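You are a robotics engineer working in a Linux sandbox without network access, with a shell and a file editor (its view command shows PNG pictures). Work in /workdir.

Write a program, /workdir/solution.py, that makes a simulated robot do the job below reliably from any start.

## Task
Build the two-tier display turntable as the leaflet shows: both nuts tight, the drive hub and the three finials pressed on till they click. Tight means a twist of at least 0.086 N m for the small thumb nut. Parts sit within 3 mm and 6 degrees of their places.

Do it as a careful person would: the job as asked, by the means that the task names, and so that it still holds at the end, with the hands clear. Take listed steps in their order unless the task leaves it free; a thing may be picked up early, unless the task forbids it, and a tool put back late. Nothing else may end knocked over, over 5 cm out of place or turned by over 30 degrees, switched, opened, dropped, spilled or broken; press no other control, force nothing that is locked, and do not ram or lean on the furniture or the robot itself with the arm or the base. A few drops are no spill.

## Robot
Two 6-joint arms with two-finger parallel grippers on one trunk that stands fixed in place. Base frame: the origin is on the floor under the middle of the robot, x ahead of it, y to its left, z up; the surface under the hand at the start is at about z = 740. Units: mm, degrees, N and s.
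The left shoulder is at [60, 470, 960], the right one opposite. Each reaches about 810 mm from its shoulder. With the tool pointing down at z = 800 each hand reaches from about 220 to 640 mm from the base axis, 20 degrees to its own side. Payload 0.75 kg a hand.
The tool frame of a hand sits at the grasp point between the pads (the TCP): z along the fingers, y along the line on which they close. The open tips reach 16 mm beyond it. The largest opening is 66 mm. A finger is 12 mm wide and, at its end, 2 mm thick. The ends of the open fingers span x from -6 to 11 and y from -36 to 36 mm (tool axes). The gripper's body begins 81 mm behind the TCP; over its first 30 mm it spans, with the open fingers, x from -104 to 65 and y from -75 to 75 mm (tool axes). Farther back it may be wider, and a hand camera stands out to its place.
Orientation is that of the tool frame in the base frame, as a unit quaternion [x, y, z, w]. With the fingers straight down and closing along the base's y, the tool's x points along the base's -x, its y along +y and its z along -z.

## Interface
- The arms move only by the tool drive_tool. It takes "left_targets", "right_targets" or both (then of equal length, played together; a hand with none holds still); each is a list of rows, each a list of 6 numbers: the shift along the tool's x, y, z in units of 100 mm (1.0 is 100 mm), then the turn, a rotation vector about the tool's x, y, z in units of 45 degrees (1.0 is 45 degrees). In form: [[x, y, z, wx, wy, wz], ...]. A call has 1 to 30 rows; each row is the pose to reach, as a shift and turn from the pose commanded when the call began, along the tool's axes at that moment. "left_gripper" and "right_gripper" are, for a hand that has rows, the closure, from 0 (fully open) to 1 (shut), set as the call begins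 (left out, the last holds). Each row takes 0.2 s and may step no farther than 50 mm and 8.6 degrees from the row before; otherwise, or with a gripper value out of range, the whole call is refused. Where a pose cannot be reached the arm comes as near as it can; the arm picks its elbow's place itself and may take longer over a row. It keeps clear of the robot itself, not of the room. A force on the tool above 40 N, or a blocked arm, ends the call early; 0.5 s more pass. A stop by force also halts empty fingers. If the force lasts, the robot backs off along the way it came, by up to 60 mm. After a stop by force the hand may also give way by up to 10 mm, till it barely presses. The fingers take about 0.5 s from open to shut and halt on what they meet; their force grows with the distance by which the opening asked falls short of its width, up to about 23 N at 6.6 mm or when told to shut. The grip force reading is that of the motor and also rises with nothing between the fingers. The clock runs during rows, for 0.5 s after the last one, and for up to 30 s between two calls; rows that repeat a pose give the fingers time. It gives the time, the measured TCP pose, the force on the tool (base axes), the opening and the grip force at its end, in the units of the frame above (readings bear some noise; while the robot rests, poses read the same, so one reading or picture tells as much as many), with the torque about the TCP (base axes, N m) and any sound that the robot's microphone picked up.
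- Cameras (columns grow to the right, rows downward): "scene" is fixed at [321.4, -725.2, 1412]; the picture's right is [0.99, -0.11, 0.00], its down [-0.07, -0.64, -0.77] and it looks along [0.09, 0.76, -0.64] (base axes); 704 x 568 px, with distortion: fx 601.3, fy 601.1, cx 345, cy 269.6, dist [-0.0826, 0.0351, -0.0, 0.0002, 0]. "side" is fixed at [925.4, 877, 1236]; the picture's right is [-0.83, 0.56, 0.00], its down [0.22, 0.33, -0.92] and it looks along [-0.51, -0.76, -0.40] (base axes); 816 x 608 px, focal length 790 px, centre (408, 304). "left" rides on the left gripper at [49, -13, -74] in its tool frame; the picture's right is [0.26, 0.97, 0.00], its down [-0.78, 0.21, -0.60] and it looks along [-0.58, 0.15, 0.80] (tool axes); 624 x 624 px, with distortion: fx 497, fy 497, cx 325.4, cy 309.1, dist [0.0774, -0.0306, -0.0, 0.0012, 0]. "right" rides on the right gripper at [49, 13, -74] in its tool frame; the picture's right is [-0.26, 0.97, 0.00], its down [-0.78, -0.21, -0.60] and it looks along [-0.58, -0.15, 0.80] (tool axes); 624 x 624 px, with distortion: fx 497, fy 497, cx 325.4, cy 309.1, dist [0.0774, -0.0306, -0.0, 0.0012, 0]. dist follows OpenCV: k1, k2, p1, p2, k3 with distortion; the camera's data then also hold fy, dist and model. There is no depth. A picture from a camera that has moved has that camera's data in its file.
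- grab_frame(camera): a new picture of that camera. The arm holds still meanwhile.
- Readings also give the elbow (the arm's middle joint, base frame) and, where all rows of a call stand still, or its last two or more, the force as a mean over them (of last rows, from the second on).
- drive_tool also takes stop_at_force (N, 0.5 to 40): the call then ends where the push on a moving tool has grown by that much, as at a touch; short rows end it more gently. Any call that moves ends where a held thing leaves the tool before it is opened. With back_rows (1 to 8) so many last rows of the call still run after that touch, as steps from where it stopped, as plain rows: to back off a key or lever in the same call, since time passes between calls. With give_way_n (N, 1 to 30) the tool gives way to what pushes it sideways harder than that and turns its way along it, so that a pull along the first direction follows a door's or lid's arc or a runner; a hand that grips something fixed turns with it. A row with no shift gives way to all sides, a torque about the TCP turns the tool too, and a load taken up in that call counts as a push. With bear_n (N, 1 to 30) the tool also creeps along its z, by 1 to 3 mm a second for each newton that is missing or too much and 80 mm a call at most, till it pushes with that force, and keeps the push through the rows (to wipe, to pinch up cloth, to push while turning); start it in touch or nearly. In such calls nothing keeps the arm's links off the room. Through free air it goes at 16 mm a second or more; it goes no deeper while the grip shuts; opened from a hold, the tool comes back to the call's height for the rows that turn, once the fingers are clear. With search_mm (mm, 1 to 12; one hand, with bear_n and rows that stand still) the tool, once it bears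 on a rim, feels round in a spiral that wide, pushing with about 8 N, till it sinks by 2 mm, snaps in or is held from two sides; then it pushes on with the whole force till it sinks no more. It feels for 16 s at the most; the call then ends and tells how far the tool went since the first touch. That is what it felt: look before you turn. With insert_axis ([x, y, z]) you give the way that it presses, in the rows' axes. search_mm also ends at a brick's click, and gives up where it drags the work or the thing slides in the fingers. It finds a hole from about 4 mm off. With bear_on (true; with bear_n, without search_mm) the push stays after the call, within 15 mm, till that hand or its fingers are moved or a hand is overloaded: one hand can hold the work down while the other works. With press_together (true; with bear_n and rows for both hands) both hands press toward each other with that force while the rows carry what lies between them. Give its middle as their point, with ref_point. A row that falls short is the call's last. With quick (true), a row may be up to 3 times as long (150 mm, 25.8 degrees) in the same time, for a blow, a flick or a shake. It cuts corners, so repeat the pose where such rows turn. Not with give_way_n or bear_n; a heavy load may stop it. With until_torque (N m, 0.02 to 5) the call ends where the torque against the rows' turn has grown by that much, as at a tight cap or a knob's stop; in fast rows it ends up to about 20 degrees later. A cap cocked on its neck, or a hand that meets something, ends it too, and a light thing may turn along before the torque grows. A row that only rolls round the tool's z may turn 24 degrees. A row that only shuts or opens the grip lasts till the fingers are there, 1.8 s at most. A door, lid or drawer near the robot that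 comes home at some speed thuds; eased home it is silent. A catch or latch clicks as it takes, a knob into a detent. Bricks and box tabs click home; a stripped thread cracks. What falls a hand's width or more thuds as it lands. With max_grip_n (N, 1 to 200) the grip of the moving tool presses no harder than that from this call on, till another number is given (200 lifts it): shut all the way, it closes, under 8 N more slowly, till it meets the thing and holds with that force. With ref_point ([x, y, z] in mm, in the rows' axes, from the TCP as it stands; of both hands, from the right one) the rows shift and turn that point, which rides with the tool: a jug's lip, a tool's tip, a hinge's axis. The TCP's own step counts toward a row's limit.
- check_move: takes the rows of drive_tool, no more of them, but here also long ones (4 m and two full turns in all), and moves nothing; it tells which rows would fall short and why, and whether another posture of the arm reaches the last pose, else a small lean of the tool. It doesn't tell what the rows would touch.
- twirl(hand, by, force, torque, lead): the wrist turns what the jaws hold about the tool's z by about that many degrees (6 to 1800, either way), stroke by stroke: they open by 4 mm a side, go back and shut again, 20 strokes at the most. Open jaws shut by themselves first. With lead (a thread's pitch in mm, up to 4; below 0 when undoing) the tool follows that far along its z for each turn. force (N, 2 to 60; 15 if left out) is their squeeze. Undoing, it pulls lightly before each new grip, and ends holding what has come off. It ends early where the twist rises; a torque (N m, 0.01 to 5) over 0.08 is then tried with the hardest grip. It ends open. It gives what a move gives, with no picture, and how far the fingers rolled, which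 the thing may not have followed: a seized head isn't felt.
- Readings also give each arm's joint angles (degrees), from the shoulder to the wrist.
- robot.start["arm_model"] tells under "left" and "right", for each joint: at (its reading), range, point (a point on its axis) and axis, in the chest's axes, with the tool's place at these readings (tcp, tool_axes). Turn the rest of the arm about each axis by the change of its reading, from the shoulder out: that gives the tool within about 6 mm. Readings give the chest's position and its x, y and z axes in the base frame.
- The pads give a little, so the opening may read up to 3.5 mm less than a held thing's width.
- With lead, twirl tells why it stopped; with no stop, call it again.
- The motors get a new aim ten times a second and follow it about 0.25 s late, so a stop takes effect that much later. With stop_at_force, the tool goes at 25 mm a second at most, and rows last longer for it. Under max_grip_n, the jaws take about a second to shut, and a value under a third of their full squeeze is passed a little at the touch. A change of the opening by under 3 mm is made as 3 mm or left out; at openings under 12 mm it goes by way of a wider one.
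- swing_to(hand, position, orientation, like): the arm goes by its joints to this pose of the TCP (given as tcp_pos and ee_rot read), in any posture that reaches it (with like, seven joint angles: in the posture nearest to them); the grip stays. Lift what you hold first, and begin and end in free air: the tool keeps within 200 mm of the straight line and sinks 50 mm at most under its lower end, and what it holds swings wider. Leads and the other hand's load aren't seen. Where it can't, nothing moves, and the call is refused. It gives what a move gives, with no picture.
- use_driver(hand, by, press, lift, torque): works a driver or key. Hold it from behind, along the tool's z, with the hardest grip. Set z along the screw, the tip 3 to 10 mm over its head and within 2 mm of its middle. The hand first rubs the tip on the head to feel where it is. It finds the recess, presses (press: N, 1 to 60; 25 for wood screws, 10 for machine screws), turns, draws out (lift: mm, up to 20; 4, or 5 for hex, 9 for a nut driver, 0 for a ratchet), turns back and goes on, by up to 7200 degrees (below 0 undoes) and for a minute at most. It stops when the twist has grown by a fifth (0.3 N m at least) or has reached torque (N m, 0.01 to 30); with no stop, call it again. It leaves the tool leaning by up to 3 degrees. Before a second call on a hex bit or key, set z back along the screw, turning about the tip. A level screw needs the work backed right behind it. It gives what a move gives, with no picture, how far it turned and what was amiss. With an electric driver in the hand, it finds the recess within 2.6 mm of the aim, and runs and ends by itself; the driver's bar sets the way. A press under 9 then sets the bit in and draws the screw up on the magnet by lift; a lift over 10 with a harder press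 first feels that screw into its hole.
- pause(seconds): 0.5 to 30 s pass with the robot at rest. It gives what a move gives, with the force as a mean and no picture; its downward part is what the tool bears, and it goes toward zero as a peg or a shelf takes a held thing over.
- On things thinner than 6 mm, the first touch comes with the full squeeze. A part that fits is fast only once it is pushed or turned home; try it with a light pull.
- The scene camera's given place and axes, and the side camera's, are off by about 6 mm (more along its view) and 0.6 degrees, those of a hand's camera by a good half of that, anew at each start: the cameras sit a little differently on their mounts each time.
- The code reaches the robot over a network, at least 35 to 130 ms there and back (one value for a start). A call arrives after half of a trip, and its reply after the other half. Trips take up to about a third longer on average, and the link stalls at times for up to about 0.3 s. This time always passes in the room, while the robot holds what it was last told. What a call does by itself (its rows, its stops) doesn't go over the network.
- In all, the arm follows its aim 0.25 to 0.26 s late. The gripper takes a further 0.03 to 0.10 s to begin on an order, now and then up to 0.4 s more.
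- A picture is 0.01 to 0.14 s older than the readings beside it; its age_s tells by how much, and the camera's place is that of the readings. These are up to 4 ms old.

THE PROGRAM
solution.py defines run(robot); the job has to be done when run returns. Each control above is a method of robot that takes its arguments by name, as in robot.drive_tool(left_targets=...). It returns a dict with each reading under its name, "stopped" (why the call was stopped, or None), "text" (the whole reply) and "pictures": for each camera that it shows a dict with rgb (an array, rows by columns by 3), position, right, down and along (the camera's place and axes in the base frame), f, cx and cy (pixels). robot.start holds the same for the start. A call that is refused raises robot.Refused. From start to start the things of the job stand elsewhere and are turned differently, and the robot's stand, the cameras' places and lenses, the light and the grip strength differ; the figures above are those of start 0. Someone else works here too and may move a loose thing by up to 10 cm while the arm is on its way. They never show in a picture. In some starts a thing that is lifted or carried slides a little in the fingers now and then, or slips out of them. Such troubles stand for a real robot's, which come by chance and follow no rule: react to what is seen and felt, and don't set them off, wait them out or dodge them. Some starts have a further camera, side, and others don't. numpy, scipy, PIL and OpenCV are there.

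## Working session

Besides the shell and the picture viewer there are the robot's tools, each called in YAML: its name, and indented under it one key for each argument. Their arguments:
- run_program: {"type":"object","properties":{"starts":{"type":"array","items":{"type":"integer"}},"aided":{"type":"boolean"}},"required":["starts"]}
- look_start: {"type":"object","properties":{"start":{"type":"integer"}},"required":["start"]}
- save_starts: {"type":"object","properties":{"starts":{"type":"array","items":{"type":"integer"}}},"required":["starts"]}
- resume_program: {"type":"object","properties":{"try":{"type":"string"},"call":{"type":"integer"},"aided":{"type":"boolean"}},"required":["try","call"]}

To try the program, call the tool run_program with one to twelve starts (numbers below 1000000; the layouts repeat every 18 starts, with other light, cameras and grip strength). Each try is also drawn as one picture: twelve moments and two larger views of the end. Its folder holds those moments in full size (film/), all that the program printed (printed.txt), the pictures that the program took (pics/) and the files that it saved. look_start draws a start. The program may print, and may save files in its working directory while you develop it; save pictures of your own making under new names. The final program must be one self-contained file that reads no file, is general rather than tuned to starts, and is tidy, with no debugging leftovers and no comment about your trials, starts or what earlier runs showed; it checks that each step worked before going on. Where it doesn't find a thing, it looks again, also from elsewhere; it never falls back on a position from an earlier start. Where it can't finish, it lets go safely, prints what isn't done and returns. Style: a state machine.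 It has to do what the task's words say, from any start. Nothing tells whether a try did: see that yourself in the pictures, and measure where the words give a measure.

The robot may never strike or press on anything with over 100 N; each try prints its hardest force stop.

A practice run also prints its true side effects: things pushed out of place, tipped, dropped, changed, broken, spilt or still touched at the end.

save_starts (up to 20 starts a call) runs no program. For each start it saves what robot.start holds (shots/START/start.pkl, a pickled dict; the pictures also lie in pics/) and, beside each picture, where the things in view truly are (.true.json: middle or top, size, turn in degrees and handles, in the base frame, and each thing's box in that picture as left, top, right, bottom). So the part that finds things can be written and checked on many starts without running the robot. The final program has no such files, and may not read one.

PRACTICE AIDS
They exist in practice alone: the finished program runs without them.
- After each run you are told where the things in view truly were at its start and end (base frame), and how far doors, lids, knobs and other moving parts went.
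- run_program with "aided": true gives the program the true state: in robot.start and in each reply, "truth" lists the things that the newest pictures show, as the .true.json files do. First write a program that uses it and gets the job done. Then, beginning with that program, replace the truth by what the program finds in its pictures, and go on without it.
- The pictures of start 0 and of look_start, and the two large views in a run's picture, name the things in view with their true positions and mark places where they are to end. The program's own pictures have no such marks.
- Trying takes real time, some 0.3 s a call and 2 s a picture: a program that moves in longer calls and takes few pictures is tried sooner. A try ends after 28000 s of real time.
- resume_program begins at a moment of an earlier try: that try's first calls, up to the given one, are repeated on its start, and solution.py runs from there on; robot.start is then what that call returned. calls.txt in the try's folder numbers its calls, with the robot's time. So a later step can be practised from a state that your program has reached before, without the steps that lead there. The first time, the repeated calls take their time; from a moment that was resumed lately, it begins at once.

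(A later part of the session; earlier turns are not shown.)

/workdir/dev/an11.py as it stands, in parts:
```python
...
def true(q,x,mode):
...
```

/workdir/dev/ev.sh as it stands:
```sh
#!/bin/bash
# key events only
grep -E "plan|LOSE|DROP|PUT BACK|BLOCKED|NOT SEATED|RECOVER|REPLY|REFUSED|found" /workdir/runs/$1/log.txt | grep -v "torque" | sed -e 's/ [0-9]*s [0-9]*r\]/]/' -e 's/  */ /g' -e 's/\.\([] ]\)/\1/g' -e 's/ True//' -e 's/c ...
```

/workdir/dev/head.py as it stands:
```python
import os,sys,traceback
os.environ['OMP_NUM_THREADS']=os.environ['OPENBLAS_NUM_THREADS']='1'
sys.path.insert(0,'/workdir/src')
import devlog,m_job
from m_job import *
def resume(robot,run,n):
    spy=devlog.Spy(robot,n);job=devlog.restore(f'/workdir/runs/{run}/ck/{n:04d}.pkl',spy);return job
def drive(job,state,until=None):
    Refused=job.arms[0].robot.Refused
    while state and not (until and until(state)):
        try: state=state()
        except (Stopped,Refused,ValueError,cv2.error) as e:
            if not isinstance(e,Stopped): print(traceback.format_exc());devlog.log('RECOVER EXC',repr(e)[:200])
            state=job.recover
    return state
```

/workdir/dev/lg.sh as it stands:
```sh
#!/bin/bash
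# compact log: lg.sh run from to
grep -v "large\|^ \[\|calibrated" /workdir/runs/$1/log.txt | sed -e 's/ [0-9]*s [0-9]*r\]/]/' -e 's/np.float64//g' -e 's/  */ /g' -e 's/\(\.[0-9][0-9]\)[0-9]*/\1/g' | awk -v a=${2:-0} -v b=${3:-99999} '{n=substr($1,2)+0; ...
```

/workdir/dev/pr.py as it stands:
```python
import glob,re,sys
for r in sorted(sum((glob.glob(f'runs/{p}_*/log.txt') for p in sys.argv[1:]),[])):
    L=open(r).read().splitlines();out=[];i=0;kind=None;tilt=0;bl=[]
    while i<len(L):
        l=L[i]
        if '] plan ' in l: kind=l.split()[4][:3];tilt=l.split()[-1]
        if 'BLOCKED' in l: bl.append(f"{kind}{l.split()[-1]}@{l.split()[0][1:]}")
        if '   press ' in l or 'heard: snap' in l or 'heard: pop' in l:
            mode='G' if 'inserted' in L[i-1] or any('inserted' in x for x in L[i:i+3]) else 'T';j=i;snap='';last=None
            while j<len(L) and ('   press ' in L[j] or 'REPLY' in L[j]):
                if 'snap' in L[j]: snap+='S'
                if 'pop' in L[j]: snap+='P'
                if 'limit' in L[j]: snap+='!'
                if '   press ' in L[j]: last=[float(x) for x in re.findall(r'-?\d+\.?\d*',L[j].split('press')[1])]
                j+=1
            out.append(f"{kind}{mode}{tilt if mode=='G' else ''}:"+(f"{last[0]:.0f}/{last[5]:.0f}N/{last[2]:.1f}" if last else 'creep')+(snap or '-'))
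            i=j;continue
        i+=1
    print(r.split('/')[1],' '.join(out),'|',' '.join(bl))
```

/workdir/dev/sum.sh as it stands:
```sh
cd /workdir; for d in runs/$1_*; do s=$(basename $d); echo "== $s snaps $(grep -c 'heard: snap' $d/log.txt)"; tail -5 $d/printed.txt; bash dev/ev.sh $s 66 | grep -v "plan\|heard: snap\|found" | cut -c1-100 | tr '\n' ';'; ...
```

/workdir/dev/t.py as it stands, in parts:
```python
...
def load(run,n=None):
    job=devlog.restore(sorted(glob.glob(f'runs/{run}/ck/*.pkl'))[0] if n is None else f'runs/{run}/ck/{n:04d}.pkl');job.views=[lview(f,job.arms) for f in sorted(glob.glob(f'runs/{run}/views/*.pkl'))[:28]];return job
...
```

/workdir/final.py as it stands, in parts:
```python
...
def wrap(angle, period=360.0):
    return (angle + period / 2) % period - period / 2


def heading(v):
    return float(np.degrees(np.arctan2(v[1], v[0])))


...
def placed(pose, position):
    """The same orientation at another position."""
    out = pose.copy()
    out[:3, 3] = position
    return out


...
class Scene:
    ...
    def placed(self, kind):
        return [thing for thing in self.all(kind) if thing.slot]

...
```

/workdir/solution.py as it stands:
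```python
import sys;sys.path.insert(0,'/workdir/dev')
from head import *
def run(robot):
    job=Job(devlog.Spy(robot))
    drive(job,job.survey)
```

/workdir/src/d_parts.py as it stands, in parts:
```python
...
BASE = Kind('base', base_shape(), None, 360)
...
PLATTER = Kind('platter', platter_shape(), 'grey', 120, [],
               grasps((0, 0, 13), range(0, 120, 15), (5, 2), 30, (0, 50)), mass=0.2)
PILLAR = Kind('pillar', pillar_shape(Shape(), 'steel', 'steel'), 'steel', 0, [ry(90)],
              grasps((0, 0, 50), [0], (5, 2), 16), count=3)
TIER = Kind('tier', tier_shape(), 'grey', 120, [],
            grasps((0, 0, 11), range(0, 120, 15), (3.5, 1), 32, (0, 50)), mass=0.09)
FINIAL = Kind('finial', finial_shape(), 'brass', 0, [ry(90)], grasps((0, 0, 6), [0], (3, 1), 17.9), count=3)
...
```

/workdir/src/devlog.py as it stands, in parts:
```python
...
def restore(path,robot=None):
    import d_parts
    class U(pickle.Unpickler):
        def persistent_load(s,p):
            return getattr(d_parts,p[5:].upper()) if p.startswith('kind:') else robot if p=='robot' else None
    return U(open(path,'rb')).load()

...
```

```bash
cd /workdir && export OMP_NUM_THREADS=1 && cp bak/solution_062.py solution.py; bash dev/sum.sh 063 2>&1 | grep -v "^Done\|hubG" | cut -c1-600; grep -h turns runs/06[23]*/log.txt | awk 'NR%2' | cut -d']' -f2 | tr '\n' ' '; head -30 solution.py; grep -n "open(\|# dev\|log(\|pickle\|truth" solution.py
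```

```text
== 063_start132 snaps 4

== 063_start133 snaps 4
[70] LOSE finial [572 70 761];[87] REPLY drive_tool stopped in row 5 (left hand): the held thing left the tool; the commanded pose;[87] RECOVER;[89] LOSE motor [562 178 837];[161] BLOCKED 11.6;[180] BLOCKED 11.6;[695] BLOCKED 16.9;[748] BLOCKED 5.4;
== 063_start134 snaps 4

== 063_start135 snaps 4
[77] REPLY swing_to stopped (right hand): the held thing left the tool; the commanded pose is now th;[77] RECOVER;[79] LOSE motor [572 -34 788];[498] LOSE hub [300 9 758];[825] BLOCKED 4.7;
== 063_start136 snaps 4
[776] BLOCKED 5.9;
== 063_start137 snaps 4
[91] LOSE motor [ 444 -176 768];
== 063_start138 snaps 4

== 063_start139 snaps 4

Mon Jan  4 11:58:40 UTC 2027
 turns [11.54, 9.18, 9.16, 9.13  turns [9.71, 7.96, 7.96, 7.93  turns [12.47, 10.18, 10.04, 10.06  turns [14.08, 11.26, 11.23, 11.27  turns [12.42, 10.0, 9.89, 9.91  turns [13.23, 10.62, 10.57, 10.57  turns [10.31, 8.27, 8.26, 8.26  turns [12.47, 9.97, 9.98, 9.98  turns [13.21, 10.57, 10.5, 10.5  turns [12.45, 9.97, 9.97, 9.94  turns [10.48, 8.41, 8.61, 8.57  turns [12.38, 10.04, 9.95, 9.99  turns [13.91, 11.41, 11.29, 11.38  turns [12.4, 9.88, 9.81, 9.83  turns [12.69, 10.33, 10.31, 10.3  turns [8.21, 6.53, 6.51, 6.51 """Builds the two-tier display turntable in the order of its leaflet.

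The hand cameras find each part by fitting a model of its shape to the picture, and the same fits calibrate the arms.
A planner picks the arm and the grasp for each part, and a state machine (Job, at the end of this file) picks, places,
screws and presses, checks every step by sight, touch or sound, and makes good what went wrong.
"""

from copy import copy
from functools import lru_cache
from itertools import combinations, product

import cv2
import numpy as np
from scipy.optimize import least_squares, linear_sum_assignment
from scipy.spatial import ConvexHull, KDTree
from scipy.spatial.transform import Rotation

# ---------------------------------------------------------------------------
# Poses are 4 x 4 matrices. Lengths are in mm, angles in degrees.
# ---------------------------------------------------------------------------

UP = np.array([0.0, 0.0, 1.0])


def unit(v):
    v = np.asarray(v, float)
    return v / np.maximum(np.linalg.norm(v, axis=-1, keepdims=True), 1e-12)


def norm(v):
```

```bash
cd /workdir && for r in 062_start127:63:80 063_start133:70:89 063_start135:63:79; do IFS=: read a b c <<< $r; echo == $a; bash dev/lg.sh $a $b $c | grep "plan\|relocate\|grip\|REPLY" | cut -c1-130; done; echo; grep -h -A1 "grip at" runs/06[23]*/log.txt | grep "gripped" | awk '$6>40{print $5,$6}' | sort | uniq -c | tr '\n' ';'; echo; grep -c "held thing left" runs/0{46,47,51,53,54,62,63}*/log.txt | grep -v ":0" ; grep -h "held thing left" runs/0{46,47,51,53,54,62,63}*/log.txt | cut -d' ' -f1 | tr '\n' ' '
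```

```text
== 062_start127
[65] relocate motor 0.59 333 [ 0.07 -0.52 0.7 0.1 -0.27 -0.1 ]
[69] relocate motor 0.58 331 [ 0.16 -0.04 0.06 -0. 0. 0.01]
[73] grip at [0.29 0.12]
[74] gripped 48.0 49.3
[78] REPLY drive_tool stopped in row 4 (left hand): the held thing left the tool; the commanded pose is now the measured one ['sto
== 063_start133
[70] relocate finial 0.0 76 [0.04 0. 0.06 0. 0. 0. ]
[73] plan motor [640. 221. 768.] left to [490. 177. 763.] True costs 1.0 2.0 tilt 15
[75] relocate motor 0.57 330 [-0.55 -0. 0.76 0.23 0.01 0.05]
[78] relocate motor 0.57 331 [-0.08 -0.11 0.34 -0.05 0.05 -0.12]
[82] grip at [-0.27 0.6 ]
[83] gripped 48.1 49.3
[87] REPLY drive_tool stopped in row 5 (left hand): the held thing left the tool; the commanded pose is now the measured one ['sto
== 063_start135
[66] relocate motor 0.63 279 [ 0.39 -0.54 0.13 0.42 -0.04 -0.01]
[69] relocate motor 0.66 285 [-0.21 0.19 -0.01 -0.01 -0.01 0.02]
[73] grip at [0.27 0.4 ]
[74] gripped 48.1 49.3
[77] REPLY swing_to stopped (right hand): the held thing left the tool; the commanded pose is now the measured one ['stopped (righ

      1 47.8 49.3;      4 47.9 49.3;      8 48.0 49.3;     13 48.1 49.3;      3 48.2 49.3;      1 48.4 49.3;      1 48.5 49.3;      1 48.9 49.3;      1 52.0 49.3;
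runs/046_start59/log.txt:1
runs/047_start64/log.txt:7
runs/051_start70/log.txt:1
runs/051_start73/log.txt:1
runs/051_start75/log.txt:1
runs/053_start77/log.txt:3
runs/062_start127/log.txt:1
runs/063_start133/log.txt:1
runs/063_start135/log.txt:1
[281 [367 [383 [400 [414 [430 [447 [462 [874 [86 [122 [272 [932 [959 [78 [87 [77 
```

```bash
cd /workdir && export OMP_NUM_THREADS=1 && python dev/build.py /workdir/solution.py && cmp solution.py bak/solution_062.py; diff bak/solution_059.py solution.py
```

```text
unused: []
undefined: []
2806 lines
1477c1477
<     yaws, turns = (range(-45, 45, 6), (0, 90, 180, 270)) if kind is BASE else (range(0, 120, 10), (0,))
---
>     yaws = range(-45, 45, 6) if kind is BASE else range(0, 120, 10)
1481,1482c1481,1482
<     for _, k, pose in sorted(options, key=lambda option: -option[0])[:5]:
<         fit = max((fit_large(views[k], kind, pose @ rz(yaw), 8) for yaw in turns), key=lambda fit: fit.score)
---
>     for _, k, pose in sorted(options, key=lambda option: -option[0])[:8]:
>         fit = fit_large(views[k], kind, pose, 8)
1528a1529,1537
> def quarter_turn(sightings):
>     """The turn with which the base, whose plate looks alike from four sides, fits all its sightings best."""
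>     def agreement(turn):
>         poses = [(view, fit.pose @ turn) for view, thing, fit in sightings if thing.kind is BASE]
>         return sum(view.fit(BASE.shape, pose, doubt(pose, [3] * 6)).score for view, pose in poses)
> 
>     return max((rz(yaw) for yaw in range(0, 360, 90)), key=agreement)
> 
> 
2402a2412
>             base.pose = base.pose @ quarter_turn(sightings)
```

run_program:
  starts: [140,141,142,143,144,145,146,147]

```text
start 140: the program ran to its end; ended at 1515 s after 1156 calls; force stops 0; side effects: none; picture: runs/064_start140/film.png
truly, at the start (base frame, mm): green gear motor middle [650.0, 128.0, 767.0], turned 127.0 degrees; roller bracket middle [439.0, 139.0, 766.0], turned -97.0 degrees; orange roller middle [365.0, 135.0, 762.0], turned 166.0 degrees; roller bracket middle [660.0, 382.0, 766.0], turned 75.0 degrees; orange roller middle [365.0, 77.0, 762.0], turned 166.0 degrees; roller bracket middle [311.0, 672.0, 766.0], turned 171.0 degrees; orange roller middle [365.0, 19.0, 762.0], turned 166.0 degrees; roller bracket middle [313.0, 582.0, 766.0], turned -64.0 degrees; orange roller middle [365.0, -39.0, 762.0], turned 166.0 degrees; black platter middle [550.0, 535.0, 771.0], turned -94.0 degrees; pillar middle [505.0, 140.0, 788.0], turned -90.0 degrees; pillar middle [505.0, 90.0, 788.0], turned -90.0 degrees; pillar middle [505.0, 40.0, 788.0], turned -90.0 degrees; white upper tier middle [595.0, -20.0, 771.0], turned -90.0 degrees; small thumb nut middle [292.0, 153.0, 755.0], turned 102.0 degrees; small thumb nut middle [331.0, 116.0, 755.0], turned 176.0 degrees
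truly, at the end (base frame, mm): green gear motor middle [490.0, 265.0, 779.0], turned -90.0 degrees; roller bracket middle [538.0, 242.0, 778.0], turned -45.0 degrees; orange roller middle [442.0, 339.0, 791.0], turned -136.0 degrees; roller bracket middle [538.0, 338.0, 778.0], turned 45.0 degrees; orange roller middle [441.0, 241.0, 791.0], turned -24.0 degrees; roller bracket middle [442.0, 339.0, 778.0], turned 135.0 degrees; orange roller middle [537.0, 242.0, 791.0], turned -135.0 degrees; roller bracket middle [442.0, 242.0, 778.0], turned -135.0 degrees; orange roller middle [539.0, 338.0, 791.0], turned -45.0 degrees; black platter middle [491.0, 290.0, 813.0], turned -121.0 degrees; pillar middle [536.0, 264.0, 848.0], turned -78.0 degrees; pillar middle [446.0, 265.0, 848.0], turned -63.0 degrees; pillar middle [492.0, 342.0, 848.0], turned -59.0 degrees; white upper tier middle [491.0, 290.0, 883.0], turned -1.0 degrees; small thumb nut middle [519.0, 276.0, 787.0], turned 93.0 degrees; small thumb nut middle [461.0, 276.0, 787.0], turned 169.0 degrees
carry was cut short: stopped in row 5 (left hand): the held thing left the tool; the commanded pose is now the measured one
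Done: all parts are in place, both nuts withstood 0.092 N m, and 4 parts clicked.

start 141: the program ran to its end; ended at 1582 s after 1242 calls; force stops 0; side effects: none; picture: runs/064_start141/film.png
truly, at the start (base frame, mm): green gear motor middle [648.0, 285.0, 767.0], turned 76.0 degrees; roller bracket middle [620.0, 201.0, 766.0], turned 159.0 degrees; orange roller middle [365.0, 35.0, 762.0], turned 177.0 degrees; roller bracket middle [477.0, 570.0, 766.0], turned -96.0 degrees; orange roller middle [365.0, -23.0, 762.0], turned 177.0 degrees; roller bracket middle [353.0, 254.0, 766.0], turned 11.0 degrees; orange roller middle [365.0, -81.0, 762.0], turned 177.0 degrees; roller bracket middle [288.0, 488.0, 766.0], turned -96.0 degrees; orange roller middle [365.0, -139.0, 762.0], turned 177.0 degrees; black platter middle [530.0, 435.0, 771.0], turned -90.0 degrees; pillar middle [505.0, 40.0, 788.0], turned -90.0 degrees; pillar middle [505.0, -10.0, 788.0], turned -90.0 degrees; pillar middle [505.0, -60.0, 788.0], turned -90.0 degrees; white upper tier middle [595.0, -120.0, 771.0], turned -90.0 degrees; small thumb nut middle [641.0, 151.0, 755.0], turned -70.0 degrees; small thumb nut middle [376.0, -177.0, 755.0], turned 77.0 degrees
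truly, at the end (base frame, mm): green gear motor middle [490.0, 164.0, 779.0], turned -90.0 degrees; roller bracket middle [539.0, 142.0, 778.0], turned 135.0 degrees; orange roller middle [441.0, 142.0, 791.0], turned -40.0 degrees; roller bracket middle [442.0, 142.0, 778.0], turned -135.0 degrees; orange roller middle [539.0, 238.0, 791.0], turned -45.0 degrees; roller bracket middle [538.0, 238.0, 778.0], turned 45.0 degrees; orange roller middle [540.0, 141.0, 791.0], turned -135.0 degrees; roller bracket middle [443.0, 238.0, 778.0], turned -45.0 degrees; orange roller middle [443.0, 238.0, 791.0], turned 45.0 degrees; black platter middle [491.0, 189.0, 813.0], turned -120.0 degrees; pillar middle [446.0, 163.0, 848.0], turned -75.0 degrees; pillar middle [491.0, 241.0, 848.0], turned -63.0 degrees; pillar middle [536.0, 163.0, 848.0], turned -73.0 degrees; white upper tier middle [491.0, 190.0, 883.0], turned 0.0 degrees; small thumb nut middle [461.0, 176.0, 787.0], turned -19.0 degrees; small thumb nut middle [519.0, 176.0, 787.0], turned 120.0 degrees
Done: all parts are in place, both nuts withstood 0.092 N m, and 4 parts clicked.

start 142: the program ran to its end; ended at 1714 s after 1299 calls; force stops 0; side effects: none; picture: runs/064_start142/film.png
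truly, at the start (base frame, mm): green gear motor middle [523.0, -259.0, 762.0], turned -82.0 degrees; roller bracket middle [344.0, 513.0, 766.0], turned 169.0 degrees; orange roller middle [365.0, 35.0, 762.0], turned 175.0 degrees; roller bracket middle [429.0, 335.0, 766.0], turned -178.0 degrees; orange roller middle [365.0, -23.0, 762.0], turned 175.0 degrees; roller bracket middle [473.0, 318.0, 766.0], turned 49.0 degrees; orange roller middle [365.0, -81.0, 762.0], turned 175.0 degrees; roller bracket middle [320.0, 334.0, 766.0], turned 101.0 degrees; orange roller middle [365.0, -139.0, 762.0], turned 175.0 degrees; black platter middle [528.0, 524.0, 767.0], turned -111.0 degrees; pillar middle [505.0, 40.0, 788.0], turned -90.0 degrees; pillar middle [505.0, -10.0, 788.0], turned -90.0 degrees; pillar middle [505.0, -60.0, 788.0], turned -90.0 degrees; white upper tier middle [595.0, -120.0, 771.0], turned -90.0 degrees; small thumb nut middle [328.0, 233.0, 755.0], turned -22.0 degrees; small thumb nut middle [475.0, 57.0, 755.0], turned -83.0 degrees
truly, at the end (base frame, mm): green gear motor middle [490.0, 164.0, 779.0], turned -90.0 degrees; roller bracket middle [538.0, 141.0, 778.0], turned -45.0 degrees; orange roller middle [441.0, 141.0, 791.0], turned -45.0 degrees; roller bracket middle [442.0, 238.0, 778.0], turned 135.0 degrees; orange roller middle [539.0, 238.0, 791.0], turned -45.0 degrees; roller bracket middle [538.0, 238.0, 778.0], turned 45.0 degrees; orange roller middle [443.0, 237.0, 791.0], turned 55.0 degrees; roller bracket middle [442.0, 141.0, 778.0], turned 45.0 degrees; orange roller middle [538.0, 141.0, 791.0], turned -135.0 degrees; black platter middle [491.0, 190.0, 813.0], turned -123.0 degrees; pillar middle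 [494.0, 242.0, 848.0], turned -79.0 degrees; pillar middle [445.0, 167.0, 848.0], turned -75.0 degrees; pillar middle [535.0, 161.0, 848.0], turned -93.0 degrees; white upper tier middle [491.0, 190.0, 883.0], turned -4.0 degrees; small thumb nut middle [519.0, 176.0, 787.0], turned -47.0 degrees; small thumb nut middle [461.0, 176.0, 787.0], turned -87.0 degrees
Done: all parts are in place, both nuts withstood 0.092 N m, and 4 parts clicked.

start 143: the program ran to its end; ended at 1467 s after 1143 calls; force stops 0; side effects: none; picture: runs/064_start143/film.png
truly, at the start (base frame, mm): green gear motor middle [435.0, -130.0, 767.0], turned 15.0 degrees; roller bracket middle [336.0, 449.0, 766.0], turned -171.0 degrees; orange roller middle [365.0, 135.0, 762.0], turned -155.0 degrees; roller bracket middle [299.0, 232.0, 766.0], turned -119.0 degrees; orange roller middle [365.0, 77.0, 762.0], turned -154.0 degrees; roller bracket middle [492.0, 413.0, 766.0], turned -73.0 degrees; orange roller middle [365.0, 19.0, 762.0], turned -154.0 degrees; roller bracket middle [331.0, 660.0, 766.0], turned -72.0 degrees; orange roller middle [365.0, -39.0, 762.0], turned -154.0 degrees; black platter middle [530.0, 606.0, 769.0], turned 109.0 degrees; pillar middle [505.0, 140.0, 788.0], turned -90.0 degrees; pillar middle [505.0, 90.0, 788.0], turned -90.0 degrees; pillar middle [505.0, 40.0, 788.0], turned -90.0 degrees; white upper tier middle [595.0, -20.0, 771.0], turned -90.0 degrees; small thumb nut middle [314.0, -35.0, 755.0], turned -122.0 degrees; small thumb nut middle [617.0, -112.0, 755.0], turned -66.0 degrees
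truly, at the end (base frame, mm): green gear motor middle [490.0, 265.0, 779.0], turned -90.0 degrees; roller bracket middle [538.0, 338.0, 778.0], turned -135.0 degrees; orange roller middle [442.0, 339.0, 791.0], turned 45.0 degrees; roller bracket middle [537.0, 242.0, 778.0], turned -45.0 degrees; orange roller middle [441.0, 242.0, 791.0], turned -44.0 degrees; roller bracket middle [442.0, 242.0, 778.0], turned -135.0 degrees; orange roller middle [538.0, 338.0, 791.0], turned -45.0 degrees; roller bracket middle [442.0, 339.0, 778.0], turned -45.0 degrees; orange roller middle [537.0, 242.0, 791.0], turned -135.0 degrees; black platter middle [491.0, 290.0, 813.0], turned 120.0 degrees; pillar middle [446.0, 264.0, 848.0], turned -93.0 degrees; pillar middle [537.0, 265.0, 848.0], turned -69.0 degrees; pillar middle [491.0, 343.0, 848.0], turned -61.0 degrees; white upper tier middle [491.0, 291.0, 883.0], turned 1.0 degrees; small thumb nut middle [518.0, 276.0, 787.0], turned -105.0 degrees; small thumb nut middle [461.0, 276.0, 787.0], turned 61.0 degrees
Done: all parts are in place, both nuts withstood 0.092 N m, and 4 parts clicked.

start 144: the program ran to its end; ended at 1637 s after 1246 calls; force stops 0; side effects: none; picture: runs/064_start144/film.png
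truly, at the start (base frame, mm): green gear motor middle [626.0, -85.0, 767.0], turned -101.0 degrees; roller bracket middle [300.0, 208.0, 766.0], turned 138.0 degrees; orange roller middle [365.0, -65.0, 762.0], turned -179.0 degrees; roller bracket middle [361.0, 23.0, 766.0], turned 29.0 degrees; orange roller middle [365.0, -123.0, 762.0], turned -179.0 degrees; roller bracket middle [311.0, 502.0, 766.0], turned 119.0 degrees; orange roller middle [365.0, -181.0, 762.0], turned -179.0 degrees; roller bracket middle [342.0, 236.0, 766.0], turned 29.0 degrees; orange roller middle [365.0, -239.0, 762.0], turned -179.0 degrees; black platter middle [523.0, 445.0, 766.0], turned -32.0 degrees; pillar middle [505.0, -60.0, 788.0], turned -90.0 degrees; pillar middle [505.0, -110.0, 788.0], turned -90.0 degrees; pillar middle [505.0, -160.0, 788.0], turned -90.0 degrees; white upper tier middle [595.0, -220.0, 771.0], turned -90.0 degrees; small thumb nut middle [287.0, 130.0, 755.0], turned 142.0 degrees; small thumb nut middle [587.0, -358.0, 747.0], turned 173.0 degrees
truly, at the end (base frame, mm): green gear motor middle [490.0, 65.0, 779.0], turned -90.0 degrees; roller bracket middle [538.0, 138.0, 778.0], turned -135.0 degrees; orange roller middle [442.0, 138.0, 791.0], turned 49.0 degrees; roller bracket middle [538.0, 42.0, 778.0], turned -45.0 degrees; orange roller middle [538.0, 41.0, 791.0], turned -139.0 degrees; roller bracket middle [442.0, 138.0, 778.0], turned 135.0 degrees; orange roller middle [538.0, 138.0, 791.0], turned 133.0 degrees; roller bracket middle [442.0, 42.0, 778.0], turned 45.0 degrees; orange roller middle [442.0, 42.0, 791.0], turned 135.0 degrees; black platter middle [491.0, 89.0, 813.0], turned -120.0 degrees; pillar middle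 [491.0, 141.0, 848.0], turned -86.0 degrees; pillar middle [446.0, 64.0, 848.0], turned -77.0 degrees; pillar middle [536.0, 63.0, 848.0], turned -166.0 degrees; white upper tier middle [491.0, 89.0, 883.0], turned 0.0 degrees; small thumb nut middle [519.0, 76.0, 787.0], turned -109.0 degrees; small thumb nut middle [461.0, 76.0, 787.0], turned 9.0 degrees
Done: all parts are in place, both nuts withstood 0.092 N m, and 4 parts clicked.

start 145: the program ran to its end; ended at 1554 s after 1168 calls; force stops 0; side effects: none; picture: runs/064_start145/film.png
truly, at the start (base frame, mm): green gear motor middle [310.0, 14.0, 767.0], turned 179.0 degrees; roller bracket middle [357.0, 77.0, 766.0], turned 162.0 degrees; orange roller middle [365.0, -65.0, 762.0], turned 6.0 degrees; roller bracket middle [295.0, 329.0, 766.0], turned -164.0 degrees; orange roller middle [365.0, -123.0, 762.0], turned 6.0 degrees; roller bracket middle [296.0, 425.0, 766.0], turned -82.0 degrees; orange roller middle [365.0, -181.0, 762.0], turned 6.0 degrees; roller bracket middle [344.0, 252.0, 766.0], turned -143.0 degrees; orange roller middle [365.0, -239.0, 762.0], turned 6.0 degrees; black platter middle [517.0, 432.0, 767.0], turned -13.0 degrees; pillar middle [505.0, -60.0, 788.0], turned -90.0 degrees; pillar middle [505.0, -110.0, 788.0], turned -90.0 degrees; pillar middle [505.0, -160.0, 788.0], turned -90.0 degrees; white upper tier middle [595.0, -220.0, 771.0], turned -90.0 degrees; small thumb nut middle [436.0, -326.0, 755.0], turned -45.0 degrees; small thumb nut middle [543.0, -317.0, 755.0], turned -23.0 degrees
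truly, at the end (base frame, mm): green gear motor middle [491.0, 65.0, 779.0], turned -90.0 degrees; roller bracket middle [539.0, 41.0, 778.0], turned 135.0 degrees; orange roller middle [444.0, 138.0, 791.0], turned -144.0 degrees; roller bracket middle [442.0, 42.0, 778.0], turned -135.0 degrees; orange roller middle [539.0, 41.0, 791.0], turned -135.0 degrees; roller bracket middle [443.0, 138.0, 778.0], turned -45.0 degrees; orange roller middle [539.0, 138.0, 791.0], turned -45.0 degrees; roller bracket middle [539.0, 138.0, 778.0], turned -135.0 degrees; orange roller middle [443.0, 43.0, 791.0], turned 135.0 degrees; black platter middle [492.0, 89.0, 813.0], turned -119.0 degrees; pillar middle [491.0, 141.0, 848.0], turned -70.0 degrees; pillar middle [447.0, 63.0, 848.0], turned -62.0 degrees; pillar middle [537.0, 64.0, 848.0], turned -165.0 degrees; white upper tier middle [492.0, 90.0, 883.0], turned 1.0 degrees; small thumb nut middle [520.0, 76.0, 787.0], turned 165.0 degrees; small thumb nut middle [462.0, 76.0, 787.0], turned 5.0 degrees
Done: all parts are in place, both nuts withstood 0.092 N m, and 4 parts clicked.

start 146: the program ran to its end; ended at 1540 s after 1189 calls; force stops 0; side effects: none; picture: runs/064_start146/film.png
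truly, at the start (base frame, mm): green gear motor middle [540.0, -36.0, 767.0], turned -90.0 degrees; roller bracket middle [242.0, 32.0, 766.0], turned 30.0 degrees; orange roller middle [315.0, -15.0, 762.0], turned 174.0 degrees; roller bracket middle [340.0, 509.0, 766.0], turned -2.0 degrees; orange roller middle [315.0, -73.0, 762.0], turned 174.0 degrees; roller bracket middle [271.0, 388.0, 766.0], turned -174.0 degrees; orange roller middle [315.0, -131.0, 762.0], turned 174.0 degrees; roller bracket middle [307.0, 288.0, 766.0], turned 88.0 degrees; orange roller middle [315.0, -189.0, 762.0], turned 174.0 degrees; black platter middle [534.0, 397.0, 771.0], turned 158.0 degrees; pillar middle [455.0, -10.0, 788.0], turned -90.0 degrees; pillar middle [455.0, -60.0, 788.0], turned -90.0 degrees; pillar middle [455.0, -110.0, 788.0], turned -90.0 degrees; white upper tier middle [545.0, -170.0, 771.0], turned -90.0 degrees; small thumb nut middle [376.0, 11.0, 755.0], turned 146.0 degrees; small thumb nut middle [391.0, -22.0, 755.0], turned 8.0 degrees
truly, at the end (base frame, mm): green gear motor middle [440.0, 115.0, 779.0], turned -90.0 degrees; roller bracket middle [392.0, 188.0, 778.0], turned -45.0 degrees; orange roller middle [488.0, 188.0, 791.0], turned -44.0 degrees; roller bracket middle [488.0, 188.0, 778.0], turned -135.0 degrees; orange roller middle [489.0, 92.0, 791.0], turned -135.0 degrees; roller bracket middle [392.0, 92.0, 778.0], turned -135.0 degrees; orange roller middle [392.0, 188.0, 791.0], turned 45.0 degrees; roller bracket middle [489.0, 92.0, 778.0], turned 135.0 degrees; orange roller middle [393.0, 92.0, 791.0], turned -45.0 degrees; black platter middle [440.0, 139.0, 813.0], turned 120.0 degrees; pillar middle [440.0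, 191.0, 848.0], turned -76.0 degrees; pillar middle [485.0, 113.0, 848.0], turned -77.0 degrees; pillar middle [395.0, 113.0, 848.0], turned -63.0 degrees; white upper tier middle [440.0, 139.0, 883.0], turned 0.0 degrees; small thumb nut middle [469.0, 126.0, 787.0], turned 145.0 degrees; small thumb nut middle [411.0, 126.0, 787.0], turned -8.0 degrees
Done: all parts are in place, both nuts withstood 0.092 N m, and 4 parts clicked.

start 147: the program ran to its end; ended at 1851 s after 1365 calls; force stops 0; side effects: none; picture: runs/064_start147/film.png
truly, at the start (base frame, mm): green gear motor middle [644.0, 144.0, 767.0], turned 69.0 degrees; roller bracket middle [316.0, 148.0, 766.0], turned -68.0 degrees; orange roller middle [365.0, -15.0, 762.0], turned -178.0 degrees; roller bracket middle [297.0, 478.0, 766.0], turned 58.0 degrees; orange roller middle [365.0, -73.0, 762.0], turned -178.0 degrees; roller bracket middle [410.0, 597.0, 749.0], turned 5.0 degrees; orange roller middle [365.0, -131.0, 762.0], turned -178.0 degrees; roller bracket middle [395.0, 306.0, 766.0], turned 173.0 degrees; orange roller middle [365.0, -189.0, 762.0], turned -178.0 degrees; black platter middle [564.0, 464.0, 768.0], turned 142.0 degrees; pillar middle [505.0, -10.0, 788.0], turned -90.0 degrees; pillar middle [505.0, -60.0, 788.0], turned -90.0 degrees; pillar middle [505.0, -110.0, 788.0], turned -90.0 degrees; white upper tier middle [595.0, -170.0, 771.0], turned -90.0 degrees; small thumb nut middle [463.0, -31.0, 755.0], turned -156.0 degrees; small thumb nut middle [360.0, 151.0, 755.0], turned 19.0 degrees
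truly, at the end (base frame, mm): green gear motor middle [489.0, 115.0, 779.0], turned -91.0 degrees; roller bracket middle [538.0, 189.0, 778.0], turned -135.0 degrees; orange roller middle [441.0, 189.0, 791.0], turned -133.0 degrees; roller bracket middle [441.0, 93.0, 778.0], turned 45.0 degrees; orange roller middle [538.0, 92.0, 791.0], turned -135.0 degrees; roller bracket middle [538.0, 92.0, 778.0], turned 135.0 degrees; orange roller middle [538.0, 189.0, 791.0], turned -46.0 degrees; roller bracket middle [442.0, 189.0, 778.0], turned 135.0 degrees; orange roller middle [441.0, 93.0, 791.0], turned 126.0 degrees; black platter middle [490.0, 139.0, 813.0], turned 119.0 degrees; pillar middle [491.0, 191.0, 848.0], turned -72.0 degrees; pillar middle [534.0, 112.0, 848.0], turned -93.0 degrees; pillar middle [444.0, 114.0, 848.0], turned -151.0 degrees; white upper tier middle [490.0, 139.0, 883.0], turned -1.0 degrees; small thumb nut middle [518.0, 126.0, 787.0], turned -130.0 degrees; small thumb nut middle [460.0, 127.0, 787.0], turned -16.0 degrees
Done: all parts are in place, both nuts withstood 0.092 N m, and 4 parts clicked.
```

```bash
cd /workdir && export OMP_NUM_THREADS=1 && cat > dev/y.py <<'E'
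from t import *
for d in [d for p in sys.argv[1:] for d in sorted(glob.glob(f'runs/{p}*'))]:
    out=[];last=None
    for f in sorted(glob.glob(d+'/ck/*.pkl')):
        try: sc=devlog.restore(f).scene
        except Exception as e: continue
        if not sc.placed(PLATTER): continue
        p=sc.placed(PLATTER)[0];o=inv(sc.all(BASE)[0].pose)@p.pose
        n=len(sc.placed(PILLAR))+len(sc.placed(TIER))+sum(t.fast for t in sc.placed(FINIAL))
        if n==last: out.pop()
        last=n;out.append(f"{wrap(heading(o[:,0]),120):.1f}")
    if out:
        t=sc.placed(TIER)
        print(d[5:],' '.join(out),'| xy',o[:2,3].round(1),'tier',t and round(float(wrap(heading((inv(sc.all(BASE)[0].pose)@t[0].pose)[:,0]),120)),1))
E
python dev/y.py 053 054 062 063; sed -n 245,289p src/d_parts.py
```

```text
053_start100 -30.6 -29.9 -30.0 -30.2 -30.1 -30.1 -30.2 -30.2 | xy [1.4 1.2] tier -30.4
053_start76 -30.2 -29.2 -30.2 -30.2 -30.2 -30.3 -29.9 -29.8 | xy [ 1.8 -0.2] tier -29.8
053_start77 -29.5 -29.3 -29.3 -29.3 -29.9 -30.1 -30.4 -29.7 | xy [ 1.2 -0.1] tier -29.7
053_start78 -29.5 -29.0 -29.6 -29.9 -29.4 -29.5 -29.9 -30.4 | xy [1.  0.9] tier -30.3
053_start79 -30.5 -30.3 -30.2 -30.3 -30.2 -30.9 -30.5 -30.3 | xy [1.1 0.6] tier -30.2
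053_start80 -30.3 -30.0 -30.4 -30.1 -29.8 -29.1 -30.3 -30.0 | xy [1.3 0.6] tier -30.4
053_start81 -29.7 -29.4 -29.2 -29.8 -29.6 -29.2 -29.3 -29.1 | xy [ 1.1 -0.4] tier -29.5
053_start83 -30.4 -30.0 -29.2 -29.5 -29.0 -29.2 -27.9 -28.4 | xy [1.7 0. ] tier -28.3
054_start76 -29.2 -29.3 -29.1 -29.1 -29.2 -29.1 -29.4 -29.4 | xy [ 0.1 -0.1] tier -29.3
054_start84 -31.2 -31.2 -31.1 -31.1 -31.1 -31.1 -31.3 -31.6 | xy [-1.4 -0.8] tier -31.8
054_start85 -33.0 -32.8 -32.8 -33.2 -33.3 -33.0 -32.2 -32.8 | xy [ 1.1 -2. ] tier -32.7
054_start86 -30.4 -30.4 -30.1 -30.6 -30.5 -30.7 -31.4 -31.1 | xy [ 0.9 -0.9] tier -31.2
054_start87 -30.6 -30.5 -30.2 -30.4 -30.2 -30.6 -30.4 -30.6 | xy [ 1.5 -0.9] tier -31.2
054_start88 -30.4 -30.2 -30.2 -30.4 -30.4 -29.6 -29.6 -30.0 | xy [1.5 1.1] tier -29.5
054_start89 -29.6 -29.6 -29.9 -29.9 -29.2 -28.8 -29.2 -29.4 | xy [ 1.5 -0.5] tier -29.3
054_start90 -29.6 -29.5 -29.3 -29.4 -29.0 -29.7 -29.7 -29.6 | xy [-1.2 -0.4] tier -29.4
062_start124 -31.0 -31.0 -31.1 -30.5 -30.6 -30.8 -30.0 -30.1 | xy [ 1.8 -0.4] tier -30.2
062_start125 -30.1 -30.0 -30.0 -30.1 -30.1 -29.8 -29.7 -29.9 | xy [ 0.8 -0.5] tier -30.0
062_start126 -30.0 -30.1 -30.0 -30.2 -29.7 -30.1 -30.1 -29.8 | xy [-0.2  1.9] tier -29.7
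062_start127 -29.6 -29.5 -29.2 -29.4 -29.2 -29.5 -29.0 -29.4 | xy [ 1.9 -0.4] tier -29.1
062_start128 -30.5 -30.2 -31.0 -30.8 -30.5 -29.6 -28.6 -28.6 | xy [ 0.2 -0.5] tier -28.8
062_start129 -29.7 -29.4 -29.5 -29.5 -29.6 -29.5 -28.7 -28.8 | xy [-1.  -0.4] tier -28.8
062_start130 -30.1 -29.7 -29.7 -29.9 -29.9 -29.9 -30.1 -30.0 | xy [ 2.4 -0.5] tier -30.1
062_start131 -29.8 -29.8 -29.7 -29.9 -30.3 -30.4 -30.4 -29.6 | xy [ 1.  -1.1] tier -29.5
063_start132 -30.5 -30.6 -31.2 -31.2 -31.1 -30.9 -30.9 -31.5 | xy [ 0.8 -1.1] tier -31.3
063_start133 -30.5 -30.6 -30.5 -30.7 -30.7 -30.9 -31.4 -31.6 | xy [ 1.8 -0.2] tier -32.0
063_start134 -29.9 -30.0 -30.1 -30.3 -30.1 -29.8 -29.9 -30.3 | xy [-1.5  0.9] tier -30.5
063_start135 -30.4 -30.2 -30.5 -30.4 -30.4 -30.6 -30.4 -30.5 | xy [ 0.2 -1.9] tier -30.0
063_start136 -30.6 -30.9 -30.7 -31.0 -31.1 -30.4 -30.0 -30.6 | xy [2.2 0.2] tier -30.3
063_start137 -30.0 -30.0 -30.1 -29.9 -29.9 -30.2 -29.7 -29.8 | xy [ 0.9 -0.4] tier -29.7
063_start138 -29.9 -29.9 -29.7 -29.9 -29.8 -29.8 -29.9 -29.2 | xy [ 0.4 -0.2] tier -29.3
063_start139 -31.0 -31.1 -31.4 -31.2 -31.3 -31.4 -31.2 -31.2 | xy [ 0.5 -1.1] tier -31.4
BASE = Kind('base', base_shape(), None, 360)
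CRADLE = Kind('cradle', cradle_shape(), None, 180)
HOLDER = Kind('holder', holder_shape(), None, 0)
MOTOR = Kind('motor', motor_shape(), 'green', 360, [rx(-162), ry(80), ry(-80), rx(-90)],
             grasps((0, 0, 14), (52, -52, 128, -128), (4, 2), 49.3)
             + grasps((0, -MOTOR_AT, 30.5), range(0, 360, 12), [3], 7, (25, 60), makeshift=True)
             + grasps((0, -36, 10.5), (80, 90, 100, -80, -90, -100), [2], 24, (25, 60), makeshift=True), mass=0.09)
NUT = Kind('nut', nut_shape(), 'brass', 0, [ry(90)], grasps((0, 0, 5.9), [0], (2.5, 1), 15.1, tip=TIP * [0.3, 1, 1]),
           flip=shift(z=11.8) @ rx(180), count=2)
HUB = Kind('hub', hub_shape(), 'red', 120, [rx(180), ry(90)],
           grasps((0, 0, 5), range(0, 120, 15), (2.5, 1), 28.1))
# A finger lies across a bracket's open side at a slant, as an upright one can jam between the two walls.
BRACKET = Kind('bracket', fork_shape(15.8, 27.4, 35, 'blue'), 'blue', 180, [rx(90), ry(90), rx(180)],
               grasps((0, 0, 18), [90], (5, 2), 24) + grasps((0, 0, 14), [0], (3, 0), 18, (20, 180)), count=4)
ROLLER = Kind('roller', roller_shape(Shape()), 'orange', 0, [ry(90), ry(38.5)], grasps((0, 0, 0), [0], (5, 3), 24),
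              flip=rx(180), count=4)
PLATTER = Kind('platter', platter_shape(), 'grey', 120, [],
               grasps((0, 0, 13), range(0, 120, 15), (5, 2), 30, (0, 50)), mass=0.2)
PILLAR = Kind('pillar', pillar_shape(Shape(), 'steel', 'steel'), 'steel', 0, [ry(90)],
              grasps((0, 0, 50), [0], (5, 2), 16), count=3)
TIER = Kind('tier', tier_shape(), 'grey', 120, [],
            grasps((0, 0, 11), range(0, 120, 15), (3.5, 1), 32, (0, 50)), mass=0.09)
FINIAL = Kind('finial', finial_shape(), 'brass', 0, [ry(90)], grasps((0, 0, 6), [0], (3, 1), 17.9), count=3)
ROLLER.rests, PILLAR.rests = ROLLER.rests[1:], PILLAR.rests[1:]
IN_CRADLE, PILLAR_UPENDED = shift(z=13.35) @ ry(90), shift(z=77.1) @ rx(180)
CRADLED = Kind('cradled', roller_shape(cradle_shape(), IN_CRADLE), 'orange', 180)
STANDING = Kind('standing', pillar_shape(holder_shape(), None, 'grey'), 'grey', 0)

# Parts that are laid out in a fixture: the fixture, the part's pose in it, and the two of them together.
SEATS = {ROLLER: (CRADLE, IN_CRADLE, CRADLED), PILLAR: (HOLDER, np.eye(4), STANDING)}
SEATED = {together: kind for kind, (_, _, together) in SEATS.items()}

# The leaflet's steps: a kind of part, the kind that it goes on, its places there, and how high above them it enters.
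STEPS = [(MOTOR, BASE, [shift(0, MOTOR_AT, 0.5)], 11.5),
         (NUT, BASE, [shift(side * STUD_SPAN, MOTOR_AT, 19.5) for side in (-1, 1)], 10.7),
         (HUB, MOTOR, [shift(0, -MOTOR_AT, 25.4)], 9.5),
         (BRACKET, BASE, [rz(45 + 90 * k) @ shift(SOCKET_RADIUS) for k in range(4)], 8.0),
         (ROLLER, BRACKET, [shift(z=29.9) @ ry(90)], 14.0),
         (PLATTER, HUB, [shift(z=16.0) @ rz(-30)], 5.6),
         (PILLAR, PLATTER, [rz(120 * k) @ shift(PILLAR_RADIUS, 0, 6) for k in range(3)], 13.5),
         (TIER, PLATTER, [shift(z=69.8)], 14.0),
         (FINIAL, TIER, [rz(120 * k) @ shift(PILLAR_RADIUS, 0, 4.9) for k in range(3)], 9.4)]

# How high above its place a part may rest until it is screwed or pressed home.
STANDS_PROUD = {NUT: 7.5, HUB: 4.0, FINIAL: 4.0}
```

```bash
cd /workdir && export OMP_NUM_THREADS=1 && python - <<'E'
import json,glob
names={};keys=set()
for f in glob.glob('shots/*/pics/*true.json'):
    j=json.load(open(f))
    if not isinstance(j,list): keys|=set(j)
    for t in j if isinstance(j,list) else j['things']: names.setdefault(t['name'],t);keys|=set(t)
print(keys);print(list(names))
E
cat > dev/y2.py <<'E'
from t import *
for d in [d for p in sys.argv[1:] for d in sorted(glob.glob(f'runs/{p}*'))]:
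    sc=devlog.restore(sorted(glob.glob(d+'/ck/*.pkl'))[-1]).scene
    b=inv(sc.all(BASE)[0].pose)
    print(d[5:],[ (k.name,round(float(wrap(heading((b@sc.placed(k)[0].pose)[:,0])+30*(k is PLATTER),120)),1)) for k in (MOTOR,HUB,PLATTER)],end=' | ')
    print()
E
python dev/y2.py 054 063 | cut -c1-90; grep -n "plan platter" runs/054_start85/log.txt
```

```text
{'things', 'centre', 'time_s', 'tilt', 'box', 'foot_top_z', 'yaw', 'name', 'size'}
['green gear motor', 'roller bracket', 'orange roller', 'black platter', 'pillar', 'white upper tier', 'small thumb nut']
054_start76 [('motor', 0.1), ('hub', 0.8), ('platter', 0.6)] | 
054_start84 [('motor', 0.1), ('hub', -1.5), ('platter', -1.6)] | 
054_start85 [('motor', -0.1), ('hub', -2.7), ('platter', -2.8)] | 
054_start86 [('motor', -0.0), ('hub', -0.0), ('platter', -1.1)] | 
054_start87 [('motor', -0.2), ('hub', -0.5), ('platter', -0.6)] | 
054_start88 [('motor', -0.2), ('hub', -0.6), ('platter', 0.0)] | 
054_start89 [('motor', 0.0), ('hub', 0.3), ('platter', 0.6)] | 
054_start90 [('motor', 0.0), ('hub', 0.5), ('platter', 0.4)] | 
063_start132 [('motor', -0.1), ('hub', -0.0), ('platter', -1.5)] | 
063_start133 [('motor', 0.0), ('hub', -0.2), ('platter', -1.6)] | 
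063_start134 [('motor', 0.0), ('hub', -0.1), ('platter', -0.3)] | 
063_start135 [('motor', 0.1), ('hub', -0.2), ('platter', -0.5)] | 
063_start136 [('motor', -0.4), ('hub', -0.6), ('platter', -0.6)] | 
063_start137 [('motor', -0.0), ('hub', -0.1), ('platter', 0.2)] | 
063_start138 [('motor', 0.0), ('hub', 0.2), ('platter', 0.8)] | 
063_start139 [('motor', -0.2), ('hub', -0.9), ('platter', -1.2)] | 
611:[901 1231s 1887r] plan platter [574. 605. 767.] left to [542. 242. 805.] True costs 0.1 0.0 tilt 4
```

```bash
cd /workdir && grep -n "plan hub" runs/054_start85/log.txt | cut -c1-120; a=$(grep "plan hub" runs/054_start85/log.txt | tail -1 | sed 's/\[\([0-9]*\) .*/\1/'); bash dev/lg.sh 054_start85 $a $((a+70)) | grep "hub\|held\|grip\|REPLY\|inserted\|press" | cut -c1-200 | head -24; echo; grep -h "gauge hub" runs/0{53,54,62,63}*/log.txt | sed 's/.*\] \[//; s/\]//' | awk '{printf "%s ", $3}'
```

```text
297:[526 837s 1326r] plan hub [ 515. -159.  757.] right to [365.   0. 752.] False costs 0.5 10.3 tilt 5
314:[551 871s 1369r] plan hub [364.  -0. 758.] left to [540. 242. 789.] True costs 0.7 0.0 tilt 0
[551] plan hub [364. -0. 758.] left to [540. 242. 789.] True costs 0.7 0.0 tilt 0
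[556] relocate hub 0.66 304 [-1.44 0.47 -0.54 -0.04 -0.02 -0.56]
[561] relocate hub 0.62 298 [-0.05 0. 0.5 -0.07 0.18 0. ]
[567] grip at [-0.38 0.57]
[568] gripped 26.5 28.1
[572] held 0.58 [-0.56 0.09 -0.33 0.46 2.6 -0.14]
[576] held 0.61 [ 0.02 0.03 -0.01 0.1 0.02 0.06]
[587] inserted [1.21 0.7 ]
 press 6.0 [1.2 0.8] [ 9. -5. 14.] [ 0.7 -0.4] [-0. -0.]; press 9.5 [1.1 0.7] [ 0. -0. 14.] [ 0.6 -0.3] [-0. -0.]; press 13.0 [0.9 0.6] [11. -5. 18.] [ 0.5 -0.3] [-0. -0.]; press 16.5 [0.6 0.6] [10. -
[598] gauge hub 0.59 299 [0.05 0. 1.68] [ 0.01 -0. -2.55]
[600] gauge hub 0.61 255 [ 0.11 -0.01 1.54] [ 0.33 -0.36 -2.3 ]
 step 20 [20.44 0.35]; step 9 [9.81 0.13]; step 3 [2.91 0.49]; creep 0.0 [2.02 0.48]; creep 0 [1.92 0.76]; press 6.0 [-0. 0.9] [ 7. -2. 15.] [ 0.9 -0.4] [-0. -0.]; press 9.5 [-0. 1.1] [ 4. -1. 16.] [ 
[609] REPLY swing_to None ['heard: snap']
 press 16.5 [-1. 0.9] [12. -6. 23.] [ 0.9 -0.3] [-0. -0.];
[615] gauge hub 0.57 286 [ 0.14 -0.19 0.28] [ 0.47 -0.43 -1.64]

-0.35 0.06 -0.89 -0.16 -0.3 -0.07 0.28 -0.22 -0.01 0.3 0.23 -0.19 0.14 0.11 -0.14 -0.43 -0.08 0.12 -0.17 0.41 -0.12 -0.22 -0.07 -0.37 -0.19 0.53 0.43 -0.18 0.56 0.49 1.26 0.5 0.73 -0.21 -0.01 -1.88 -1.37 -1.6 -2.55 -2.3 -1.64 -2.36 -2.6 0.36 0.25 0.81 -0.12 0.02 -0.06 -0.42 -0.36 0.36 0.22 -0.44 0.25 0.19 0.29 0.23 0.49 0.45 0.01 -0.38 -0.63 0.04 0.28 -0.03 -0.07 0.29 -0.17 0.1 0.54 0.01 -0.22 0.29 -0.05 -0.38 -0.6 -0.06 -0.28 -0.14 -0.27 0.17 0.16 -0.1 0.15 -0.08 0.1 0.03 0.09 -0.08 -0.57 -0.06 0.08 -0.24 0.32 0.03 -0.1 -0.17 -0.5 -0.24 0.17 0.22 -0.22 -0.22 -0.2 -0.06 0.16 0.42 -0.31 0.3 0.16 0.08 -0.54 -0.65 
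```

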